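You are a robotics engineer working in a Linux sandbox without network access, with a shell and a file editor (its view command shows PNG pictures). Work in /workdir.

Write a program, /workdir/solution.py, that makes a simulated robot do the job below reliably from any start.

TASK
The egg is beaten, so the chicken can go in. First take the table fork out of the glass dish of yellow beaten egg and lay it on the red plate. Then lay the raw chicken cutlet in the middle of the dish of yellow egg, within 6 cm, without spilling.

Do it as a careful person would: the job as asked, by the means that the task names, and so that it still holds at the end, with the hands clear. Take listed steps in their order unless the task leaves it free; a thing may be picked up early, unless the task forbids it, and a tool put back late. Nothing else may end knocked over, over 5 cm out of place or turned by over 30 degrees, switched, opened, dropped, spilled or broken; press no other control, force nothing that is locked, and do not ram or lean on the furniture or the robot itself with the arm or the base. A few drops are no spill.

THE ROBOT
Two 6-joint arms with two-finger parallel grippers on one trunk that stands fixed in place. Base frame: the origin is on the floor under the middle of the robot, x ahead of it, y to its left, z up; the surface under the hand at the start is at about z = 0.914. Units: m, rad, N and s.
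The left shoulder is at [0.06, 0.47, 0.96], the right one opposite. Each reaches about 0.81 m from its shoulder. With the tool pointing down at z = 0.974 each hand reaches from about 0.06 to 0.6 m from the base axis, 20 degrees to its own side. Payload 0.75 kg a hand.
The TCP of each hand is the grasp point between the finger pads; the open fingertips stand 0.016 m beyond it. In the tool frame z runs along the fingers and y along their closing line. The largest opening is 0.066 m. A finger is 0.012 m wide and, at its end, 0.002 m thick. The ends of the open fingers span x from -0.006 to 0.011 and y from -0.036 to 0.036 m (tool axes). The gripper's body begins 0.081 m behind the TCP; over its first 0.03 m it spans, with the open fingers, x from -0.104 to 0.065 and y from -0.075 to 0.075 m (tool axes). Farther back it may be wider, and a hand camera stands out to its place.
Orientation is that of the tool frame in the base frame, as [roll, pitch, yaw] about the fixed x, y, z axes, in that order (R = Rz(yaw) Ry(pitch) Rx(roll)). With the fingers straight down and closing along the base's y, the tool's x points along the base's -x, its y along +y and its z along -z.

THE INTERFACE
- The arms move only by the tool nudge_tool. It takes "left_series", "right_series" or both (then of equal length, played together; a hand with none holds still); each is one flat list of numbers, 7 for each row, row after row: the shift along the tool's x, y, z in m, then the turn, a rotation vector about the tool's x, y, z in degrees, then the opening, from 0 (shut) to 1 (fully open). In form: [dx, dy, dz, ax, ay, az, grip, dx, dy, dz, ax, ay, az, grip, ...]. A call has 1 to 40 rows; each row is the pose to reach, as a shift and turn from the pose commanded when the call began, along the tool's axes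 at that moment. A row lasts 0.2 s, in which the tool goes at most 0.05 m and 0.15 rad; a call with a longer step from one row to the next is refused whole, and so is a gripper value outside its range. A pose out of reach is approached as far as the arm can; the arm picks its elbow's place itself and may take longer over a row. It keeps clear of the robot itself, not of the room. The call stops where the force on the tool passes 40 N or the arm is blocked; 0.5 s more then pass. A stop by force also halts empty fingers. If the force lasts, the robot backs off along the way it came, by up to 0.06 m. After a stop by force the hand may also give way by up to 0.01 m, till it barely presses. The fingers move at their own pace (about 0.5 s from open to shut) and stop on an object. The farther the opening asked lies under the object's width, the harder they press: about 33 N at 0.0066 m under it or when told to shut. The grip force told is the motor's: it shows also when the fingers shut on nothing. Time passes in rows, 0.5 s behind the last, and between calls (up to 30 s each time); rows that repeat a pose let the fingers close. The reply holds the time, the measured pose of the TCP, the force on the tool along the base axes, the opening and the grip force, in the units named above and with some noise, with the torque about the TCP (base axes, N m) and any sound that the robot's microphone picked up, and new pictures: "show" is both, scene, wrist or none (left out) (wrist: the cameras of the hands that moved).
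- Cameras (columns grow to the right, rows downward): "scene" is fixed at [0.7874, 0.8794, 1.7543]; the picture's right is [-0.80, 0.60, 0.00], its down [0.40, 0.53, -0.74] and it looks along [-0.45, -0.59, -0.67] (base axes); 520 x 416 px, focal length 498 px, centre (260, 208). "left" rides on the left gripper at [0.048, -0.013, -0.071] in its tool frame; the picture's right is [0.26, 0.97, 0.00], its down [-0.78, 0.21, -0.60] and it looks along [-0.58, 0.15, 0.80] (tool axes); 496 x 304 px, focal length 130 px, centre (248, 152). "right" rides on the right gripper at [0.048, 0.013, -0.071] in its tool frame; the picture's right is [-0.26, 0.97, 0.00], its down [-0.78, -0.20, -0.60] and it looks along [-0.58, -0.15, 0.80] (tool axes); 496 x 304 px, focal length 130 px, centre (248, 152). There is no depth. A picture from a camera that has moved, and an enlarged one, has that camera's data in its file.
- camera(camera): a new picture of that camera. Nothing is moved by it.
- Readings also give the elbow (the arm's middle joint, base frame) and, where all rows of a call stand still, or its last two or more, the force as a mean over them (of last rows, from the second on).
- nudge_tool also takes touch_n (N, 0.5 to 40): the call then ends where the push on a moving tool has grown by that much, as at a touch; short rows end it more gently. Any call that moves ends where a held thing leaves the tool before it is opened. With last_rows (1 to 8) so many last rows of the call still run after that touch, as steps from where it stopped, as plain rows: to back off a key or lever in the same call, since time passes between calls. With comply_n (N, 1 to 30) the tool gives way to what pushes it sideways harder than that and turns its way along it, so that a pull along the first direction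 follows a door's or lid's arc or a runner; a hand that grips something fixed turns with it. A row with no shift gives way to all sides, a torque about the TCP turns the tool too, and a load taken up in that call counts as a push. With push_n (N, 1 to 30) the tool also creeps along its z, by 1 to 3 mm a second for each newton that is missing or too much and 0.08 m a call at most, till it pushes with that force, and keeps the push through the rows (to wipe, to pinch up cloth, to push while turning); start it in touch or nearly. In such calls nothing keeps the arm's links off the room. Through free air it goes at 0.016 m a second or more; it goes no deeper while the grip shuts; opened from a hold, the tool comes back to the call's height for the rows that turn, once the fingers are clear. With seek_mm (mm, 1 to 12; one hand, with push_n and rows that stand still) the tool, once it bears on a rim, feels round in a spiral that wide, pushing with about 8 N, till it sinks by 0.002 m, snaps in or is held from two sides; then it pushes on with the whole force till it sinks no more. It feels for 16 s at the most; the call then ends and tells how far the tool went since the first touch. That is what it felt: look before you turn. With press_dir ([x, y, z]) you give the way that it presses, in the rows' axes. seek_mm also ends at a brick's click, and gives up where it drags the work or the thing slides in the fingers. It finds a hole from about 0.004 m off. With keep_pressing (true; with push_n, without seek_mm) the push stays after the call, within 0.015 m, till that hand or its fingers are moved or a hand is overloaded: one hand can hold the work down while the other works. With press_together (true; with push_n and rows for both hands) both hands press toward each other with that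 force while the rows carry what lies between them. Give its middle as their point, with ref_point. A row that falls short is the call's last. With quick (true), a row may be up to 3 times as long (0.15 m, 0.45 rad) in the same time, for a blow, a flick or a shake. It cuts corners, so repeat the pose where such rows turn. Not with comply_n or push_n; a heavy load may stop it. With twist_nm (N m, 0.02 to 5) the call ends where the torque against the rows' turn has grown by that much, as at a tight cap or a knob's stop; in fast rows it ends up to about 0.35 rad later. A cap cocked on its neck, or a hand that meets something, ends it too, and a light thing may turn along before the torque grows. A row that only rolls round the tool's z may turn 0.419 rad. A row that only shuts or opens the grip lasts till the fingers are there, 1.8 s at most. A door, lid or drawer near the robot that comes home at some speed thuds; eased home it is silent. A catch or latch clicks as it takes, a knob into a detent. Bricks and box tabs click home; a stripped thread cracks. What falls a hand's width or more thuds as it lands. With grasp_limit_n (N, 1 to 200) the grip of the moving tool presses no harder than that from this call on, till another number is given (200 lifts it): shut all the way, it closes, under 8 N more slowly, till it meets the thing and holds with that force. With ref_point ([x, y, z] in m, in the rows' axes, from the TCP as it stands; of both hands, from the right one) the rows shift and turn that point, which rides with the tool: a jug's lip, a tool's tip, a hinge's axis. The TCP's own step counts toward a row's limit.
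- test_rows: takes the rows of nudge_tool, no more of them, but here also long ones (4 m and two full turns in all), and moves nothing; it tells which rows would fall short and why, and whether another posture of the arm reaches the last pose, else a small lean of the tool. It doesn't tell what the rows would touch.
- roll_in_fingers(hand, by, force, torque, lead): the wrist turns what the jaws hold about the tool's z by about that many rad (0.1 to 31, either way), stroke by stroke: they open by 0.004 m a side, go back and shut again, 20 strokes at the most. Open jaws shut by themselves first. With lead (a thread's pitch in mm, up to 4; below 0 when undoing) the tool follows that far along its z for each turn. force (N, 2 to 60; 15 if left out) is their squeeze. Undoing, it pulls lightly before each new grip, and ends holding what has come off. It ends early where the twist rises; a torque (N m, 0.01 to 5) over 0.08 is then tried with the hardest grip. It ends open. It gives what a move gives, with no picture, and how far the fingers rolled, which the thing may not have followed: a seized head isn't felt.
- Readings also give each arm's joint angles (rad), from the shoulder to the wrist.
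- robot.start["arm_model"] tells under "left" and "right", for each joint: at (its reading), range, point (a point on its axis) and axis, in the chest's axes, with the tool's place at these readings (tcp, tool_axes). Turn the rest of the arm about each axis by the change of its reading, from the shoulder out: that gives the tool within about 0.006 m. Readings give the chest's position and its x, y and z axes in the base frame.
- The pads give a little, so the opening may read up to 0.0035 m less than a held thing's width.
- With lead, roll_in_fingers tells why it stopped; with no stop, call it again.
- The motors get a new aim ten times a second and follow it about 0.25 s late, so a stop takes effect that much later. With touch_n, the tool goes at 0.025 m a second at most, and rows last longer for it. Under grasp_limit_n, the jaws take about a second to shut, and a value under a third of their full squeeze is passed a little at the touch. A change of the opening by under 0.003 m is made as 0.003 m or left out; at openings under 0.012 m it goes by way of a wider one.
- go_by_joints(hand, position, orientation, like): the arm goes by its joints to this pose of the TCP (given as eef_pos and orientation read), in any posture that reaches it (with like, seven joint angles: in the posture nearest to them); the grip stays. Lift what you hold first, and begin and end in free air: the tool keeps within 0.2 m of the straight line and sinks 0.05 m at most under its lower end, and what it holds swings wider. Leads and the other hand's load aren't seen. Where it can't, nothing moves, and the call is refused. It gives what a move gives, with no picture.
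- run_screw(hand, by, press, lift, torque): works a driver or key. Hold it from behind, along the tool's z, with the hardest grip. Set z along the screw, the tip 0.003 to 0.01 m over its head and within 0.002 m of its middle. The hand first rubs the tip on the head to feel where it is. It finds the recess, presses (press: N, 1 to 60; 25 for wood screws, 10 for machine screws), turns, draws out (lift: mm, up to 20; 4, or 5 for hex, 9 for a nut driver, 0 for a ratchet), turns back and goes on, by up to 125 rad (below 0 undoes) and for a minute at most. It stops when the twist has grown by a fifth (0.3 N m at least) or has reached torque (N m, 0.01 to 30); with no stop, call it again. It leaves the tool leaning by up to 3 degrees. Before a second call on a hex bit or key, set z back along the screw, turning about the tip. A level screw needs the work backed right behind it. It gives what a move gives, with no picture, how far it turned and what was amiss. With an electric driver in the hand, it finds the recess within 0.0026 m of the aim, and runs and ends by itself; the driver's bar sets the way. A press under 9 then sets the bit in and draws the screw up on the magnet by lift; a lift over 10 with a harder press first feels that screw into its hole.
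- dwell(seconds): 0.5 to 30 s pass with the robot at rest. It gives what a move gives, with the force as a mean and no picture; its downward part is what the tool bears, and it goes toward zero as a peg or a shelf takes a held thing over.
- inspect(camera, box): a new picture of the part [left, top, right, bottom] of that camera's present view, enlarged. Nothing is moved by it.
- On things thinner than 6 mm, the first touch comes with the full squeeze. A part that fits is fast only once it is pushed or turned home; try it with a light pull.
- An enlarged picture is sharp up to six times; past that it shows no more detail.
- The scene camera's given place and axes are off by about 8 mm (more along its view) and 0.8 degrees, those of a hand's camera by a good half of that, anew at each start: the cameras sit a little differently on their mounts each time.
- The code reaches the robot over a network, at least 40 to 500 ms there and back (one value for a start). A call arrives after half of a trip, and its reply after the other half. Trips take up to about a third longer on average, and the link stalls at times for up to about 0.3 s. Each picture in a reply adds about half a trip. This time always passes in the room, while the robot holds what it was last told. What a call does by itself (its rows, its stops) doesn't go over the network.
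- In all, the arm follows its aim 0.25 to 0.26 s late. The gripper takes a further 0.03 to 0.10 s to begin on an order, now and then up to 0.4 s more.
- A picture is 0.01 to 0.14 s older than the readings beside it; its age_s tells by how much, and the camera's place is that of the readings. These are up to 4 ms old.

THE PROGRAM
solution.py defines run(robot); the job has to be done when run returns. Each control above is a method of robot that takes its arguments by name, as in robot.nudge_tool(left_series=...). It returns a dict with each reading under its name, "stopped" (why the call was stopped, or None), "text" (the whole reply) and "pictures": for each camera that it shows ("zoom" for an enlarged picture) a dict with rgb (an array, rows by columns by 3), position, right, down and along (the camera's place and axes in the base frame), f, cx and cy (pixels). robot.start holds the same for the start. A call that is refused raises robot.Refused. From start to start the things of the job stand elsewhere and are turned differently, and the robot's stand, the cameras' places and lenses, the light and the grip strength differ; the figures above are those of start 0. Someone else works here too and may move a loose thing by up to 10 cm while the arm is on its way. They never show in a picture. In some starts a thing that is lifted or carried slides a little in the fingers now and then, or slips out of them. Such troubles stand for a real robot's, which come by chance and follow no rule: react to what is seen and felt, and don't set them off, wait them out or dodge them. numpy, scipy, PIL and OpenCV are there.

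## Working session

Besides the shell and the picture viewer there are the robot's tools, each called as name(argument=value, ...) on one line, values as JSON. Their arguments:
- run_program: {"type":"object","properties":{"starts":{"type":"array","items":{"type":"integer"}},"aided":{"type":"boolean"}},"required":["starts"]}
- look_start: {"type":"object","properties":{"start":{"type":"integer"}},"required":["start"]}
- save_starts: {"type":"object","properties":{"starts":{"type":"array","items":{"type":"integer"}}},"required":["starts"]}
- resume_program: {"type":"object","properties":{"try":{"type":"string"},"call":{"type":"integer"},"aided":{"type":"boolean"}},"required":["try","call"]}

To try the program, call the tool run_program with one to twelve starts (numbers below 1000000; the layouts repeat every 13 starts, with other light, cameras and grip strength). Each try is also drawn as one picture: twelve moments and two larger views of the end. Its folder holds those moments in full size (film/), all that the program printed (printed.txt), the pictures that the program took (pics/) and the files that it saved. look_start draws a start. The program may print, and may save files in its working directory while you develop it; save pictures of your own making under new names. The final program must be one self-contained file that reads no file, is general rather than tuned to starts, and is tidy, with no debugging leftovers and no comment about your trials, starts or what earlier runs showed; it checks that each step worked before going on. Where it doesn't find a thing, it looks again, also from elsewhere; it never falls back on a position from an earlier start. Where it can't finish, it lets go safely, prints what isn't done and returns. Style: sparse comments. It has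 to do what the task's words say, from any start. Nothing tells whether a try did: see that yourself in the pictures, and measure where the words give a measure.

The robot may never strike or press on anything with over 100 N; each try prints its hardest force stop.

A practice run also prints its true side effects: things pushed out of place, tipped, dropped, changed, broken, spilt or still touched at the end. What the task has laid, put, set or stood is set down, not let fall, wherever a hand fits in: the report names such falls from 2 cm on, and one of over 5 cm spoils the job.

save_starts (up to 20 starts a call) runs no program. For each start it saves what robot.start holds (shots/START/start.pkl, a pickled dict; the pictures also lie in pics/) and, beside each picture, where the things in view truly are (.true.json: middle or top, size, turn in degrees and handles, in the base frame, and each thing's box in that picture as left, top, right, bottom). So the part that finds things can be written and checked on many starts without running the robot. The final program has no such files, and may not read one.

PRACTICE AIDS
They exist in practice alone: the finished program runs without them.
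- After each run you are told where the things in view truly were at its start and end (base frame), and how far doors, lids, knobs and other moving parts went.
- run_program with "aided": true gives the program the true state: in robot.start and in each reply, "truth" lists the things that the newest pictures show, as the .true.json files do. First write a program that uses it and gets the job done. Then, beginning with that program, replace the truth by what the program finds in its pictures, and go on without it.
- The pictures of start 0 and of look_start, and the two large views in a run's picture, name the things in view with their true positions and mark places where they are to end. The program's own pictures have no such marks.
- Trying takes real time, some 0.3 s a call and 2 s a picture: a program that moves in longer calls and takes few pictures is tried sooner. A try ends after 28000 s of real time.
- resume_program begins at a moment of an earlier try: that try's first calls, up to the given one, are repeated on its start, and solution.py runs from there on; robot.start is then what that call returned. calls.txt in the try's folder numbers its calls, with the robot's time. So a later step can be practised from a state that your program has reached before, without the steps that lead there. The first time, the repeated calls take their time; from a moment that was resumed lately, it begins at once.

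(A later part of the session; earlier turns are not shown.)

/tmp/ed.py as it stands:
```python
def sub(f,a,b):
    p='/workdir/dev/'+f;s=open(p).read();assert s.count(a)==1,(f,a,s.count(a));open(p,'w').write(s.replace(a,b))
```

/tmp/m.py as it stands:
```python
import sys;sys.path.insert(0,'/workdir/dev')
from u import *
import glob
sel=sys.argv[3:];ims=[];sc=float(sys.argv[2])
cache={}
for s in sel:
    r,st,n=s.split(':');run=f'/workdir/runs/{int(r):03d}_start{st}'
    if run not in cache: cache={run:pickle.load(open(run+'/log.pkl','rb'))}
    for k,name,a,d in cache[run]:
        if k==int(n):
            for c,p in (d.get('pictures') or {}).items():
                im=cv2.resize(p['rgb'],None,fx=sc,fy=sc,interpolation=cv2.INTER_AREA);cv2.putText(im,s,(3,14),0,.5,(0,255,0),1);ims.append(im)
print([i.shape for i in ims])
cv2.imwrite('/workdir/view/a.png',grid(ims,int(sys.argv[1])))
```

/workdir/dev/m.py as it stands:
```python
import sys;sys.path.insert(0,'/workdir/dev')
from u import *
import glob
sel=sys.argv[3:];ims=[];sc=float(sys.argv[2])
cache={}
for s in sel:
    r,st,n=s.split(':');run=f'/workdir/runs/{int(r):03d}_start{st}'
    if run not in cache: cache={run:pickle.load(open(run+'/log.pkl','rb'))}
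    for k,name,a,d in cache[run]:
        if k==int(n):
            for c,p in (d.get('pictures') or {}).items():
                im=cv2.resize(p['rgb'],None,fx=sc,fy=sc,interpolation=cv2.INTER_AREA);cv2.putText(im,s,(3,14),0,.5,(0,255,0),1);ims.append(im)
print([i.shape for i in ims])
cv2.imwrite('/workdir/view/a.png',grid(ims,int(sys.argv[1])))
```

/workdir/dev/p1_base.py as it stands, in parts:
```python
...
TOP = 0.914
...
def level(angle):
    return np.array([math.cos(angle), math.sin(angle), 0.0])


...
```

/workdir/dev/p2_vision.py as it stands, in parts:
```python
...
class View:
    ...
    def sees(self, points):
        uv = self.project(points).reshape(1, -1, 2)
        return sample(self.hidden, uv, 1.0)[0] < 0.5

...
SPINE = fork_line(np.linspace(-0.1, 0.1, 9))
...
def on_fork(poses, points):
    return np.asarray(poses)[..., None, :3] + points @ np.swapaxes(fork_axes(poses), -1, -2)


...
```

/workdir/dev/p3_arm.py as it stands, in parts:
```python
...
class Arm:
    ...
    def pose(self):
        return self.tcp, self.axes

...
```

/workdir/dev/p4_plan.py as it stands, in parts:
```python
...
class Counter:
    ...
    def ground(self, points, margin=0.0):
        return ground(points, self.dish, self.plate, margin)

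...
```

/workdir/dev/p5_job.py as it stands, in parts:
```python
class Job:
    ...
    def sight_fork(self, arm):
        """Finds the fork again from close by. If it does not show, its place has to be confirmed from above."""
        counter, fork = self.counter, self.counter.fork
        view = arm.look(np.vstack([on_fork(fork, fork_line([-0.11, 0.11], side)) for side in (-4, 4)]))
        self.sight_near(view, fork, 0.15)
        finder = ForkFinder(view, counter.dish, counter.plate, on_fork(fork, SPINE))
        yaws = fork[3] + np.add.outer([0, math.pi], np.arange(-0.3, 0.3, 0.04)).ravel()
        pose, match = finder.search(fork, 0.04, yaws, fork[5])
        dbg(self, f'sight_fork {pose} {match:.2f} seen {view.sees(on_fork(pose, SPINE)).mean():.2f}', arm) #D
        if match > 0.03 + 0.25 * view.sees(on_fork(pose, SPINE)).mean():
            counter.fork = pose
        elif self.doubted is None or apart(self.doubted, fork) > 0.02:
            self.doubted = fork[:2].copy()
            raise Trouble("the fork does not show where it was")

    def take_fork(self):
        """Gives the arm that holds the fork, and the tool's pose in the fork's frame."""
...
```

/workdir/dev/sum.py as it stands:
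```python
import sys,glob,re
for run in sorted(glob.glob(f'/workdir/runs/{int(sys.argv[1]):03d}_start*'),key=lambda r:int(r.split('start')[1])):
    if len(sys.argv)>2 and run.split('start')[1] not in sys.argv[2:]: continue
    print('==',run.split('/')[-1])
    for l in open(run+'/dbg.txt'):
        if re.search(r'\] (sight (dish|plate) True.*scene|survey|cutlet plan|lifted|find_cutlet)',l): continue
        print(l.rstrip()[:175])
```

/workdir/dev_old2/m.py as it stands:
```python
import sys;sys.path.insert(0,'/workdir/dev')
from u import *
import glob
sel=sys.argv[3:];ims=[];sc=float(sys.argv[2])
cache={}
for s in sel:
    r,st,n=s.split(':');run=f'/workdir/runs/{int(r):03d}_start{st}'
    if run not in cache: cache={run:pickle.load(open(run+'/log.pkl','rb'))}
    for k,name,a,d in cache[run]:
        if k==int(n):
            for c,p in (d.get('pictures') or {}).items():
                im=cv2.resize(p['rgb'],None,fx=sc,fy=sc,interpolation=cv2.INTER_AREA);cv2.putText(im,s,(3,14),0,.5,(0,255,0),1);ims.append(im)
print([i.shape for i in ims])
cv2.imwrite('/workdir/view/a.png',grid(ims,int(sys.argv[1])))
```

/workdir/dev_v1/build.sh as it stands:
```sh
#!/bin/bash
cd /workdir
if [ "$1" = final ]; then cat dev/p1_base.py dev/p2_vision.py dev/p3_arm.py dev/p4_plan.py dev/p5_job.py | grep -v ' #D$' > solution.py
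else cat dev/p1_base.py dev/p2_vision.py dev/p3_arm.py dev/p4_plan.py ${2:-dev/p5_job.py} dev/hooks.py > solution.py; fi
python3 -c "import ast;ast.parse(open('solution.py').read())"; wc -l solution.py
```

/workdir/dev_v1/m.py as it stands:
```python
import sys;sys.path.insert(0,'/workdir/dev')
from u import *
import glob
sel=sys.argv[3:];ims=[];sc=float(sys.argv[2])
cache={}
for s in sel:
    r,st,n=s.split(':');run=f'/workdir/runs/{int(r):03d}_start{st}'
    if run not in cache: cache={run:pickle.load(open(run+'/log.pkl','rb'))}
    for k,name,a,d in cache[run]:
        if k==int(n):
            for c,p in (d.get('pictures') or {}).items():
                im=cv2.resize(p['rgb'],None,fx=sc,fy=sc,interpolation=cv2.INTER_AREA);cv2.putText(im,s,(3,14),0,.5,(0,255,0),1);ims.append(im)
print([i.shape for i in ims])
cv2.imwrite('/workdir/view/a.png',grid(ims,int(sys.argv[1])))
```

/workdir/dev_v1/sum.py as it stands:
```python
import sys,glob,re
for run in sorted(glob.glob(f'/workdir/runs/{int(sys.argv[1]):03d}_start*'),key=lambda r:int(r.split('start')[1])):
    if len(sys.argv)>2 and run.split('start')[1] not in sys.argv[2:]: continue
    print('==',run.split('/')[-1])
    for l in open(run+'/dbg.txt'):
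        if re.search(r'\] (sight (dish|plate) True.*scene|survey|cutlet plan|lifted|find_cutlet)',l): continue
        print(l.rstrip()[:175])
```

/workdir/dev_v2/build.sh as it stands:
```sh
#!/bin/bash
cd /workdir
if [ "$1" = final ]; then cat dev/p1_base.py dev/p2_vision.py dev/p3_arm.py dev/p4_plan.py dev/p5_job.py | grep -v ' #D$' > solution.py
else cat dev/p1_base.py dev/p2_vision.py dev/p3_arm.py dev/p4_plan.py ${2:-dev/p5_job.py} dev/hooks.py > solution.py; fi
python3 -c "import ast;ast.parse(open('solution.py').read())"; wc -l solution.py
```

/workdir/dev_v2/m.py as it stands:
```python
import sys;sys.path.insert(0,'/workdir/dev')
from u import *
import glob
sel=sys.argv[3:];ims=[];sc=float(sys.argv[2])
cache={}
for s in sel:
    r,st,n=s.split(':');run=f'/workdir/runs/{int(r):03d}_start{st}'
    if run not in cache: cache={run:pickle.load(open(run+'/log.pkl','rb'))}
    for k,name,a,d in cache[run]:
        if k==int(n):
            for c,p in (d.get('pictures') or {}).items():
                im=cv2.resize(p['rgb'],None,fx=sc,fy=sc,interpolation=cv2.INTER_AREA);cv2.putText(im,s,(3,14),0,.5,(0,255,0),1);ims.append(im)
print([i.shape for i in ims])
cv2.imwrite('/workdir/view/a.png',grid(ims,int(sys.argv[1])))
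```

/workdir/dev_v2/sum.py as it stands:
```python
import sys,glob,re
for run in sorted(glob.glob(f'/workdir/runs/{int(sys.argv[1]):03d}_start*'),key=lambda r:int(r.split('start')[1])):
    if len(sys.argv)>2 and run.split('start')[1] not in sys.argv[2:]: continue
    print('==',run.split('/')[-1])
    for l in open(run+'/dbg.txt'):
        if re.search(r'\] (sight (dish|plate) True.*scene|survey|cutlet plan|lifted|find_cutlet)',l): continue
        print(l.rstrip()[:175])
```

```bash
cd /workdir; export OMP_NUM_THREADS=1 OPENBLAS_NUM_THREADS=1; cat > /tmp/e9.py <<'EOF'
exec(open('/tmp/ed.py').read())
sub('p5_job.py','''        if match > 0.03 + 0.25 * view.sees(on_fork(pose, SPINE)).mean():
            counter.fork = pose
''','''        if match > 0.03 + 0.25 * view.sees(on_fork(pose, SPINE)).mean():
            if counter.ground(pose[:3]) <= TOP:
                # A low view along the bare counter tells little about the place lengthwise.
                along = level(pose[3])
                pose[:3] -= along * np.clip(0.6 * (pose - fork)[:3] @ along, -0.015, 0.015)
            counter.fork = pose
''')
EOF
python3 /tmp/e9.py; dev/build.sh
```

```text
1344 solution.py
```

run_program(starts=[100,101,102,103,104,105,106,107,108,109,110,111])

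```text
start 100: the program ran to its end; ended at 139 s after 71 calls; force stops 0; side effects: none; picture: runs/026_start100/film.png
truly, at the start (base frame, m): table fork middle [0.304, 0.172, 0.963], turned 48.0 degrees; red side plate middle [0.496, -0.171, 0.928], turned 93.0 degrees; chicken cutlet middle [0.357, -0.05, 0.921]; egg pie dish middle [0.392, 0.206, 0.94], turned 82.0 degrees; nozzle cap middle [0.336, 0.552, 1.096], turned -80.0 degrees
truly, at the end (base frame, m): table fork middle [0.479, -0.128, 0.943], turned -72.0 degrees; red side plate middle [0.496, -0.171, 0.928], turned 93.0 degrees; chicken cutlet middle [0.395, 0.205, 0.926]; egg pie dish middle [0.392, 0.206, 0.94], turned 82.0 degrees; nozzle cap middle [0.336, 0.552, 1.096], turned -80.0 degrees; oil squeeze bottle middle [0.336, 0.552, 1.0], turned -80.0 degrees; nozzle cap middle [0.395, 0.56, 1.041], turned -80.0 degrees; olive oil bottle middle [0.354, 0.626, 1.015], turned -90.0 degrees; vinegar squeeze bottle middle [0.395, 0.56, 0.972], turned -80.0 degrees; cayenne jar lid middle [0.559, 0.516, 1.014], turned -38.0 degrees; cayenne pepper jar middle [0.559, 0.516, 0.966], turned -38.0 degrees
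truly, parts that move: utensil unit top drawer slides from 0 (shut) to 460 (open) mm: 0 at the start, 0 to 0 on the way, 0 at the end

start 101: the program ran to its end; ended at 141 s after 78 calls; force stops 0; side effects: none; picture: runs/026_start101/film.png
truly, at the start (base frame, m): table fork middle [0.53, 0.344, 0.963], turned -140.0 degrees; red side plate middle [0.555, -0.075, 0.928], turned -49.0 degrees; chicken cutlet middle [0.407, 0.0, 0.921]; egg pie dish middle [0.438, 0.323, 0.94], turned -107.0 degrees; lid middle [0.404, 0.676, 1.109], turned -90.0 degrees; olive oil bottle middle [0.404, 0.676, 1.015], turned -90.0 degrees; nozzle cap middle [0.386, 0.602, 1.096], turned -80.0 degrees; oil squeeze bottle middle [0.386, 0.602, 1.0], turned -80.0 degrees; nozzle cap middle [0.445, 0.61, 1.041], turned -80.0 degrees; vinegar squeeze bottle middle [0.445, 0.61, 0.972], turned -80.0 degrees; cayenne jar lid middle [0.609, 0.566, 1.014], turned -38.0 degrees; cayenne pepper jar middle [0.609, 0.566, 0.966], turned -38.0 degrees
truly, at the end (base frame, m): table fork middle [0.539, -0.052, 0.948], turned -60.0 degrees; red side plate middle [0.555, -0.075, 0.928], turned -49.0 degrees; chicken cutlet middle [0.442, 0.323, 0.926]; egg pie dish middle [0.438, 0.323, 0.94], turned -107.0 degrees; nozzle cap middle [0.386, 0.602, 1.096], turned -80.0 degrees; oil squeeze bottle middle [0.386, 0.602, 1.0], turned -80.0 degrees; lid middle [0.404, 0.676, 1.109], turned -90.0 degrees; nozzle cap middle [0.445, 0.61, 1.041], turned -80.0 degrees; olive oil bottle middle [0.404, 0.676, 1.015], turned -90.0 degrees; vinegar squeeze bottle middle [0.445, 0.61, 0.972], turned -80.0 degrees; cayenne jar lid middle [0.609, 0.566, 1.014], turned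 -38.0 degrees
truly, parts that move: utensil unit top drawer slides from 0 (shut) to 460 (open) mm: 0 at the start, 0 to 0 on the way, 0 at the end

start 102: the program ran to its end; ended at 166 s after 76 calls; force stops 0; side effects: none; picture: runs/026_start102/film.png
truly, at the start (base frame, m): table fork middle [0.495, 0.185, 0.963], turned -173.0 degrees; red side plate middle [0.503, -0.162, 0.928], turned 12.0 degrees; chicken cutlet middle [0.357, -0.05, 0.921]; egg pie dish middle [0.406, 0.217, 0.94], turned -139.0 degrees; lid middle [0.354, 0.626, 1.109], turned -90.0 degrees; olive oil bottle middle [0.354, 0.626, 1.015], turned -90.0 degrees; nozzle cap middle [0.336, 0.552, 1.096], turned -80.0 degrees; nozzle cap middle [0.395, 0.56, 1.041], turned -80.0 degrees; oil squeeze bottle middle [0.336, 0.552, 1.0], turned -80.0 degrees; vinegar squeeze bottle middle [0.395, 0.56, 0.972], turned -80.0 degrees; cayenne jar lid middle [0.559, 0.516, 1.014], turned -38.0 degrees; cayenne pepper jar middle [0.559, 0.516, 0.966], turned -38.0 degrees
truly, at the end (base frame, m): table fork middle [0.487, -0.129, 0.947], turned -60.0 degrees; red side plate middle [0.503, -0.162, 0.928], turned 12.0 degrees; chicken cutlet middle [0.41, 0.221, 0.926]; egg pie dish middle [0.406, 0.217, 0.94], turned -139.0 degrees; nozzle cap middle [0.336, 0.552, 1.096], turned -80.0 degrees; lid middle [0.354, 0.626, 1.109], turned -90.0 degrees; oil squeeze bottle middle [0.336, 0.552, 1.0], turned -80.0 degrees; nozzle cap middle [0.395, 0.56, 1.041], turned -80.0 degrees; olive oil bottle middle [0.354, 0.626, 1.015], turned -90.0 degrees; vinegar squeeze bottle middle [0.395, 0.56, 0.972], turned -80.0 degrees; cayenne jar lid middle [0.559, 0.516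, 1.014], turned -38.0 degrees; cayenne pepper jar middle [0.559, 0.516, 0.966], turned -38.0 degrees

start 103: the program ran to its end; ended at 137 s after 83 calls; force stops 0; side effects: none; picture: runs/026_start103/film.png
truly, at the start (base frame, m): table fork middle [0.496, 0.433, 0.963], turned -107.0 degrees; red side plate middle [0.514, -0.068, 0.928], turned -36.0 degrees; chicken cutlet middle [0.357, 0.05, 0.921]; egg pie dish middle [0.43, 0.365, 0.94], turned -73.0 degrees; nozzle cap middle [0.336, 0.652, 1.096], turned -80.0 degrees; nozzle cap middle [0.395, 0.66, 1.041], turned -80.0 degrees; oil squeeze bottle middle [0.336, 0.652, 1.0], turned -80.0 degrees; cayenne jar lid middle [0.559, 0.616, 1.014], turned -38.0 degrees; vinegar squeeze bottle middle [0.395, 0.66, 0.972], turned -80.0 degrees; cayenne pepper jar middle [0.559, 0.616, 0.966], turned -38.0 degrees; olive oil bottle middle [0.354, 0.726, 1.015], turned -90.0 degrees
truly, at the end (base frame, m): table fork middle [0.5, -0.038, 0.948], turned -73.0 degrees; red side plate middle [0.514, -0.068, 0.928], turned -36.0 degrees; chicken cutlet middle [0.434, 0.36, 0.926]; egg pie dish middle [0.43, 0.365, 0.94], turned -73.0 degrees; nozzle cap middle [0.336, 0.652, 1.096], turned -80.0 degrees; oil squeeze bottle middle [0.336, 0.652, 1.0], turned -80.0 degrees; nozzle cap middle [0.395, 0.66, 1.041], turned -80.0 degrees; vinegar squeeze bottle middle [0.395, 0.66, 0.972], turned -80.0 degrees; olive oil bottle middle [0.354, 0.726, 1.015], turned -90.0 degrees; cayenne jar lid middle [0.559, 0.616, 1.014], turned -38.0 degrees; cayenne pepper jar middle [0.559, 0.616, 0.966], turned -38.0 degrees

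start 104: the program ran to its end; ended at 140 s after 77 calls; force stops 0; side effects: table fork was let fall 4 cm into its place; picture: runs/026_start104/film.png
truly, at the start (base frame, m): table fork middle [0.438, 0.202, 0.963], turned 165.0 degrees; red side plate middle [0.49, -0.17, 0.928], turned -107.0 degrees; chicken cutlet middle [0.357, -0.05, 0.921]; egg pie dish middle [0.367, 0.265, 0.94], turned -161.0 degrees; nozzle cap middle [0.336, 0.552, 1.096], turned -80.0 degrees
truly, at the end (base frame, m): table fork middle [0.471, -0.123, 0.944], turned -73.0 degrees; red side plate middle [0.49, -0.17, 0.928], turned -107.0 degrees; chicken cutlet middle [0.367, 0.257, 0.926]; egg pie dish middle [0.367, 0.265, 0.94], turned -161.0 degrees; nozzle cap middle [0.336, 0.552, 1.096], turned -80.0 degrees; lid middle [0.354, 0.626, 1.109], turned -90.0 degrees; oil squeeze bottle middle [0.336, 0.552, 1.0], turned -80.0 degrees; nozzle cap middle [0.395, 0.56, 1.041], turned -80.0 degrees; olive oil bottle middle [0.354, 0.626, 1.015], turned -90.0 degrees; vinegar squeeze bottle middle [0.395, 0.56, 0.972], turned -80.0 degrees; cayenne jar lid middle [0.559, 0.516, 1.014], turned -38.0 degrees; cayenne pepper jar middle [0.559, 0.516, 0.966], turned -38.0 degrees
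truly, parts that move: utensil unit top drawer slides from 0 (shut) to 460 (open) mm: 0 at the start, 0 to 0 on the way, 0 at the end

start 105: the program ran to its end; ended at 133 s after 69 calls; force stops 0; side effects: none; picture: runs/026_start105/film.png
truly, at the start (base frame, m): table fork middle [0.412, 0.394, 0.963], turned -92.0 degrees; red side plate middle [0.499, 0.004, 0.928], turned -2.0 degrees; chicken cutlet middle [0.357, 0.0, 0.921]; egg pie dish middle [0.366, 0.312, 0.94], turned -58.0 degrees; nozzle cap middle [0.336, 0.602, 1.096], turned -80.0 degrees; oil squeeze bottle middle [0.336, 0.602, 1.0], turned -80.0 degrees; nozzle cap middle [0.395, 0.61, 1.041], turned -80.0 degrees; vinegar squeeze bottle middle [0.395, 0.61, 0.972], turned -80.0 degrees; cayenne jar lid middle [0.559, 0.566, 1.014], turned -38.0 degrees; lid middle [0.354, 0.676, 1.109], turned -90.0 degrees; cayenne pepper jar middle [0.559, 0.566, 0.966], turned -38.0 degrees; olive oil bottle middle [0.354, 0.676, 1.015], turned -90.0 degrees
truly, at the end (base frame, m): table fork middle [0.479, 0.046, 0.943], turned -61.0 degrees; red side plate middle [0.499, 0.004, 0.928], turned -2.0 degrees; chicken cutlet middle [0.371, 0.304, 0.926]; egg pie dish middle [0.366, 0.312, 0.94], turned -58.0 degrees; nozzle cap middle [0.336, 0.602, 1.096], turned -80.0 degrees; lid middle [0.354, 0.676, 1.109], turned -90.0 degrees; oil squeeze bottle middle [0.336, 0.602, 1.0], turned -80.0 degrees; nozzle cap middle [0.395, 0.61, 1.041], turned -80.0 degrees; olive oil bottle middle [0.354, 0.676, 1.015], turned -90.0 degrees; vinegar squeeze bottle middle [0.395, 0.61, 0.972], turned -80.0 degrees; cayenne jar lid middle [0.559, 0.566, 1.014], turned -38.0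 degrees; cayenne pepper jar middle [0.559, 0.566, 0.966], turned -38.0 degrees
truly, parts that move: utensil unit top drawer slides from 0 (shut) to 460 (open) mm: 0 at the start, 0 to 0 on the way, 0 at the end

start 106: the program ran to its end; ended at 124 s after 74 calls; force stops 0; side effects: none; picture: runs/026_start106/film.png
truly, at the start (base frame, m): table fork middle [0.399, 0.265, 0.963], turned 146.0 degrees; red side plate middle [0.496, -0.026, 0.928], turned -143.0 degrees; chicken cutlet middle [0.357, 0.05, 0.921]; egg pie dish middle [0.353, 0.347, 0.94], turned -180.0 degrees; nozzle cap middle [0.336, 0.652, 1.096], turned -80.0 degrees; nozzle cap middle [0.395, 0.66, 1.041], turned -80.0 degrees; oil squeeze bottle middle [0.336, 0.652, 1.0], turned -80.0 degrees; vinegar squeeze bottle middle [0.395, 0.66, 0.972], turned -80.0 degrees; lid middle [0.354, 0.726, 1.109], turned -90.0 degrees
truly, at the end (base frame, m): table fork middle [0.482, 0.019, 0.943], turned -78.0 degrees; red side plate middle [0.496, -0.026, 0.928], turned -143.0 degrees; chicken cutlet middle [0.348, 0.333, 0.926]; egg pie dish middle [0.355, 0.348, 0.94], turned 180.0 degrees; nozzle cap middle [0.336, 0.652, 1.096], turned -80.0 degrees; oil squeeze bottle middle [0.336, 0.652, 1.0], turned -80.0 degrees; nozzle cap middle [0.395, 0.66, 1.041], turned -80.0 degrees; lid middle [0.354, 0.726, 1.109], turned -90.0 degrees; vinegar squeeze bottle middle [0.395, 0.66, 0.972], turned -80.0 degrees; olive oil bottle middle [0.354, 0.726, 1.015], turned -90.0 degrees
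truly, parts that move: utensil unit top drawer slides from 0 (shut) to 460 (open) mm: 0 at the start, 0 to 0 on the way, 0 at the end

start 107: the program ran to its end; ended at 130 s after 71 calls; force stops 0; side effects: none; picture: runs/026_start107/film.png
truly, at the start (base frame, m): table fork middle [0.39, 0.37, 0.963], turned -53.0 degrees; red side plate middle [0.511, -0.052, 0.928], turned -22.0 degrees; chicken cutlet middle [0.357, 0.0, 0.921]; egg pie dish middle [0.406, 0.277, 0.94], turned -19.0 degrees; nozzle cap middle [0.336, 0.602, 1.096], turned -80.0 degrees; oil squeeze bottle middle [0.336, 0.602, 1.0], turned -80.0 degrees; nozzle cap middle [0.395, 0.61, 1.041], turned -80.0 degrees
truly, at the end (base frame, m): table fork middle [0.494, -0.018, 0.946], turned -61.0 degrees; red side plate middle [0.511, -0.052, 0.928], turned -22.0 degrees; chicken cutlet middle [0.406, 0.268, 0.926]; egg pie dish middle [0.406, 0.277, 0.94], turned -19.0 degrees; nozzle cap middle [0.336, 0.602, 1.096], turned -80.0 degrees; oil squeeze bottle middle [0.336, 0.602, 1.0], turned -80.0 degrees; lid middle [0.354, 0.676, 1.109], turned -90.0 degrees; nozzle cap middle [0.395, 0.61, 1.041], turned -80.0 degrees; olive oil bottle middle [0.354, 0.676, 1.015], turned -90.0 degrees; vinegar squeeze bottle middle [0.395, 0.61, 0.972], turned -80.0 degrees; cayenne jar lid middle [0.56, 0.566, 1.014], turned -38.0 degrees; cayenne pepper jar middle [0.56, 0.566, 0.966], turned -38.0 degrees
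truly, parts that move: utensil unit top drawer slides from 0 (shut) to 460 (open) mm: 0 at the start, 0 to 0 on the way, 0 at the end

start 108: the program ran to its end; ended at 139 s after 71 calls; force stops 0; side effects: none; picture: runs/026_start108/film.png
truly, at the start (base frame, m): table fork middle [0.303, 0.27, 0.963], turned -10.0 degrees; red side plate middle [0.53, -0.151, 0.928], turned 95.0 degrees; chicken cutlet middle [0.357, 0.0, 0.921]; egg pie dish middle [0.378, 0.213, 0.94], turned 23.0 degrees
truly, at the end (base frame, m): table fork middle [0.509, -0.11, 0.943], turned -62.0 degrees; red side plate middle [0.53, -0.151, 0.928], turned 95.0 degrees; chicken cutlet middle [0.384, 0.21, 0.926]; egg pie dish middle [0.378, 0.213, 0.94], turned 23.0 degrees; nozzle cap middle [0.336, 0.602, 1.096], turned -80.0 degrees; oil squeeze bottle middle [0.336, 0.602, 1.0], turned -80.0 degrees; nozzle cap middle [0.395, 0.61, 1.041], turned -80.0 degrees; olive oil bottle middle [0.354, 0.676, 1.015], turned -90.0 degrees; vinegar squeeze bottle middle [0.395, 0.61, 0.972], turned -80.0 degrees; cayenne jar lid middle [0.56, 0.566, 1.014], turned -38.0 degrees; cayenne pepper jar middle [0.56, 0.566, 0.966], turned -38.0 degrees
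truly, parts that move: utensil unit top drawer slides from 0 (shut) to 460 (open) mm: 0 at the start, 0 to 0 on the way, 0 at the end

start 109: the program ran to its end; ended at 170 s after 77 calls; force stops 0; side effects: none; picture: runs/026_start109/film.png
truly, at the start (base frame, m): table fork middle [0.524, 0.251, 0.963], turned 175.0 degrees; red side plate middle [0.523, -0.074, 0.928], turned -127.0 degrees; chicken cutlet middle [0.407, 0.0, 0.921]; egg pie dish middle [0.444, 0.301, 0.94], turned -151.0 degrees; nozzle cap middle [0.386, 0.602, 1.096], turned -80.0 degrees; oil squeeze bottle middle [0.386, 0.602, 1.0], turned -80.0 degrees; nozzle cap middle [0.445, 0.61, 1.041], turned -80.0 degrees; vinegar squeeze bottle middle [0.445, 0.61, 0.972], turned -80.0 degrees; lid middle [0.404, 0.676, 1.109], turned -90.0 degrees; cayenne jar lid middle [0.61, 0.566, 1.014], turned -38.0 degrees; olive oil bottle middle [0.404, 0.676, 1.015], turned -90.0 degrees; cayenne pepper jar middle [0.61, 0.566, 0.966], turned -38.0 degrees
truly, at the end (base frame, m): table fork middle [0.505, -0.047, 0.948], turned -77.0 degrees; red side plate middle [0.523, -0.074, 0.928], turned -127.0 degrees; chicken cutlet middle [0.442, 0.302, 0.926]; egg pie dish middle [0.444, 0.301, 0.94], turned -151.0 degrees; nozzle cap middle [0.386, 0.602, 1.096], turned -80.0 degrees; oil squeeze bottle middle [0.386, 0.602, 1.0], turned -80.0 degrees; lid middle [0.404, 0.676, 1.109], turned -90.0 degrees; nozzle cap middle [0.445, 0.61, 1.041], turned -80.0 degrees; olive oil bottle middle [0.404, 0.676, 1.015], turned -90.0 degrees; vinegar squeeze bottle middle [0.445, 0.61, 0.972], turned -80.0 degrees; cayenne jar lid middle [0.61, 0.566, 1.014], turned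 -38.0 degrees; cayenne pepper jar middle [0.61, 0.566, 0.966], turned -38.0 degrees
truly, parts that move: utensil unit top drawer slides from 0 (shut) to 460 (open) mm: 0 at the start, 0 to 0 on the way, 0 at the end

start 110: the program ran to its end; ended at 153 s after 79 calls; force stops 0; side effects: none; picture: runs/026_start110/film.png
truly, at the start (base frame, m): table fork middle [0.336, 0.395, 0.963], turned -20.0 degrees; red side plate middle [0.479, -0.101, 0.928], turned -144.0 degrees; chicken cutlet middle [0.357, 0.0, 0.921]; egg pie dish middle [0.401, 0.326, 0.94], turned 14.0 degrees; nozzle cap middle [0.336, 0.602, 1.096], turned -80.0 degrees; oil squeeze bottle middle [0.336, 0.602, 1.0], turned -80.0 degrees; nozzle cap middle [0.395, 0.61, 1.041], turned -80.0 degrees; vinegar squeeze bottle middle [0.395, 0.61, 0.972], turned -80.0 degrees; cayenne jar lid middle [0.559, 0.566, 1.014], turned -38.0 degrees; lid middle [0.354, 0.676, 1.109], turned -90.0 degrees; cayenne pepper jar middle [0.559, 0.566, 0.966], turned -38.0 degrees; olive oil bottle middle [0.354, 0.676, 1.015], turned -90.0 degrees
truly, at the end (base frame, m): table fork middle [0.471, -0.066, 0.943], turned -76.0 degrees; red side plate middle [0.483, -0.111, 0.928], turned -146.0 degrees; chicken cutlet middle [0.404, 0.326, 0.926]; egg pie dish middle [0.401, 0.326, 0.94], turned 14.0 degrees; nozzle cap middle [0.336, 0.602, 1.096], turned -80.0 degrees; oil squeeze bottle middle [0.336, 0.602, 1.0], turned -80.0 degrees; lid middle [0.354, 0.676, 1.109], turned -90.0 degrees; nozzle cap middle [0.395, 0.61, 1.041], turned -80.0 degrees; olive oil bottle middle [0.354, 0.676, 1.015], turned -90.0 degrees; vinegar squeeze bottle middle [0.395,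 0.61, 0.972], turned -80.0 degrees; cayenne jar lid middle [0.559, 0.566, 1.014], turned -38.0 degrees; cayenne pepper jar middle [0.559, 0.566, 0.966], turned -38.0 degrees

start 111: the program ran to its end; ended at 133 s after 74 calls; force stops 0; side effects: none; picture: runs/026_start111/film.png
truly, at the start (base frame, m): table fork middle [0.354, 0.284, 0.963], turned 49.0 degrees; red side plate middle [0.539, -0.006, 0.928], turned 97.0 degrees; chicken cutlet middle [0.357, 0.05, 0.921]; egg pie dish middle [0.442, 0.319, 0.94], turned 83.0 degrees; nozzle cap middle [0.336, 0.652, 1.096], turned -80.0 degrees; oil squeeze bottle middle [0.336, 0.652, 1.0], turned -80.0 degrees; nozzle cap middle [0.395, 0.66, 1.041], turned -80.0 degrees; vinegar squeeze bottle middle [0.395, 0.66, 0.972], turned -80.0 degrees; lid middle [0.354, 0.726, 1.109], turned -90.0 degrees; cayenne jar lid middle [0.559, 0.616, 1.014], turned -38.0 degrees
truly, at the end (base frame, m): table fork middle [0.511, 0.031, 0.943], turned -49.0 degrees; red side plate middle [0.539, -0.006, 0.928], turned 97.0 degrees; chicken cutlet middle [0.447, 0.312, 0.926]; egg pie dish middle [0.442, 0.319, 0.94], turned 83.0 degrees; nozzle cap middle [0.336, 0.652, 1.096], turned -80.0 degrees; oil squeeze bottle middle [0.336, 0.652, 1.0], turned -80.0 degrees; nozzle cap middle [0.395, 0.66, 1.041], turned -80.0 degrees; lid middle [0.354, 0.726, 1.109], turned -90.0 degrees; vinegar squeeze bottle middle [0.395, 0.66, 0.972], turned -80.0 degrees; olive oil bottle middle [0.354, 0.726, 1.015], turned -90.0 degrees; cayenne jar lid middle [0.559, 0.616, 1.014], turned -38.0 degrees; cayenne pepper jar middle [0.559, 0.616, 0.966], turned -38.0 degrees
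truly, parts that move: utensil unit top drawer slides from 0 (shut) to 460 (open) mm: 0 at the start, 0 to 0 on the way, 0 at the end
```

```bash
cd /workdir; python3 dev/sum.py 26 | grep -E '==|TROUBLE|slid|back_' | tr '\n' ' ' | cut -c1-900; echo; python3 dev/sum.py 26 104 110 102 109 101| grep -E '==|plan|lay|pivot|shut|at grasp|slid' | cut -c1-130
```

```text
== 026_start100 == 026_start101 == 026_start102 == 026_start103 [17 30s] slid_fork 0.0122 27.1 leg 3 [21 37s] back_fork 0.0119 [23 39s] slid_fork 0.0125 27.3 leg 3 [27 45s] back_fork 0.0122 == 026_start104 == 026_start105 == 026_start106 == 026_start107 == 026_start108 == 026_start109 == 026_start110 [16 36s] slid_fork 0.0124 0.3 leg 2 [20 42s] back_fork 0.0122 == 026_start111 

== 026_start101
[9 17s] plan 0 6.2 hold [-0.0787  0.     -0.0007] beta 10 flip 0
[11 28s] plan 0 5.0 hold [-0.0787 -0.     -0.0007] beta 10 flip 0
[15 35s] at grasp [0.59   0.3929 0.9952] [0.5904 0.3933 0.9849] F [28.4, -5.7, 5.4]
[16 36s] shut 0.0122
[19 40s] lay [ 0.5496 -0.0499  0.9477  5.236   0.0314  0.    ] tip 24 3.9
[40 74s] lay [ 0.5388 -0.0518  0.9477  5.236   0.0314  0.    ] tip 24 3.5
[44 82s] pivot_fork 5 6.7 0.0126
[45 84s] pivot_fork 3 4.8 0.013
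[46 86s] pivot_fork 1 2.8 0.013
[47 86s] at lay [0.4994 0.0163 0.9589] [0.4999 0.0173 0.9572] 0.013 F [13.4, -12.6, 2.0]
== 026_start102
[9 21s] plan 0 8.6 hold [-0.0777 -0.     -0.0007] beta -5 flip 0
[12 35s] plan 0 7.4 hold [-0.0777 -0.     -0.0007] beta -5 flip 0
[15 41s] at grasp [0.5658 0.1898 0.9902] [0.5657 0.1903 0.9788] F [19.6, -13.4, 3.8]
[16 43s] shut 0.011
[19 48s] lay [ 0.4985 -0.1345  0.9477  5.0615  0.0314  0.    ] tip 48 6.5
[39 89s] lay [ 0.4866 -0.14    0.9477  5.236   0.0314  0.    ] tip 48 5.9
[43 98s] pivot_fork 5 3.3 0.0115
[44 101s] pivot_fork 3 3.4 0.0115
[45 103s] pivot_fork 1 1.9 0.0115
[46 103s] at lay [ 0.4478 -0.0728  0.9567] [ 0.4487 -0.0712  0.9585] 0.0115 F [15.7, -20.0, -0.9]
== 026_start104
[9 18s] plan 0 7.6 hold [-0.0787 -0.     -0.0007] beta 10 flip 0
[11 30s] plan 0 6.6 hold [-0.0787  0.     -0.0007] beta 10 flip 0
[15 36s] at grasp [0.508  0.1835 0.9906] [0.5071 0.1838 0.9869] F [18.6, -13.4, 4.8]
[16 38s] shut 0.0124
[19 41s] lay [ 0.4873 -0.1428  0.9477  5.0615  0.0314  0.    ] tip 36 4.9
[41 78s] lay [ 0.4832 -0.1412  0.9477  5.0615  0.0314  0.    ] tip 36 4.1
[44 84s] pivot_fork 5 6.6 0.0116
[45 85s] pivot_fork 3 3.8 0.0116
[46 87s] pivot_fork 1 3.6 0.0119
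[47 87s] at lay [ 0.4563 -0.0673  0.956 ] [ 0.4559 -0.066   0.954 ] 0.0119 F [0.7, -0.8, -4.1]
== 026_start109
[9 18s] plan 0 8.0 hold [-0.0777  0.     -0.0007] beta -5 flip 0
[11 32s] plan 0 6.4 hold [-0.0777 -0.     -0.0007] beta -5 flip 0
[14 38s] at grasp [0.597  0.2405 0.9903] [0.5971 0.2394 0.9852] F [16.9, -7.8, 2.4]
[15 40s] shut 0.0116
[18 45s] lay [ 0.5273 -0.0453  0.9477  5.0615  0.0314  0.    ] tip 36 5.3
[37 84s] lay [ 0.5177 -0.0501  0.9477  5.0615  0.0314  0.    ] tip 36 4.5
[40 91s] pivot_fork 5 5.1 0.0122
[41 93s] pivot_fork 3 5.1 0.0122
[42 96s] pivot_fork 1 2.8 0.0125
[43 96s] at lay [0.4911 0.0229 0.9595] [0.489  0.0228 0.9593] 0.0125 F [7.7, -5.5, -3.3]
== 026_start110
[9 18s] plan 0 2.2 hold [-0.0686 -0.     -0.0014] beta 40 flip 0
[11 25s] plan 0 1.1 hold [-0.0686 -0.     -0.0014] beta 40 flip 0
[14 32s] at grasp [0.2762 0.4169 0.9857] [0.2762 0.4156 0.982 ] F [-0.4, 1.2, 6.5]
[15 34s] shut 0.0112
[16 36s] slid_fork 0.0124 0.3 leg 2
[23 46s] lay [ 0.4721 -0.0681  0.9449  5.0615  0.0667  0.    ] tip 0 1.4
[43 80s] lay [ 0.4666 -0.0702  0.9449  4.8869  0.0667  0.    ] tip 0 1.4
[46 88s] pivot_fork 5 6.3 0.0127
[47 90s] pivot_fork 3 3.7 0.0127
[48 92s] pivot_fork 1 3.3 0.0127
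[49 92s] at lay [ 0.4547 -0.0027  0.958 ] [ 0.4529 -0.0024  0.9532] 0.0127 F [-0.9, 1.7, 1.9]
```

```bash
cd /workdir; python3 dev/m.py 3 0.7 26:104:47 26:104:15 26:102:46 26:110:49 26:109:43 26:101:47
```

```text
[(291, 364, 3), (213, 347, 3), (291, 364, 3), (291, 364, 3), (291, 364, 3), (291, 364, 3)]
```

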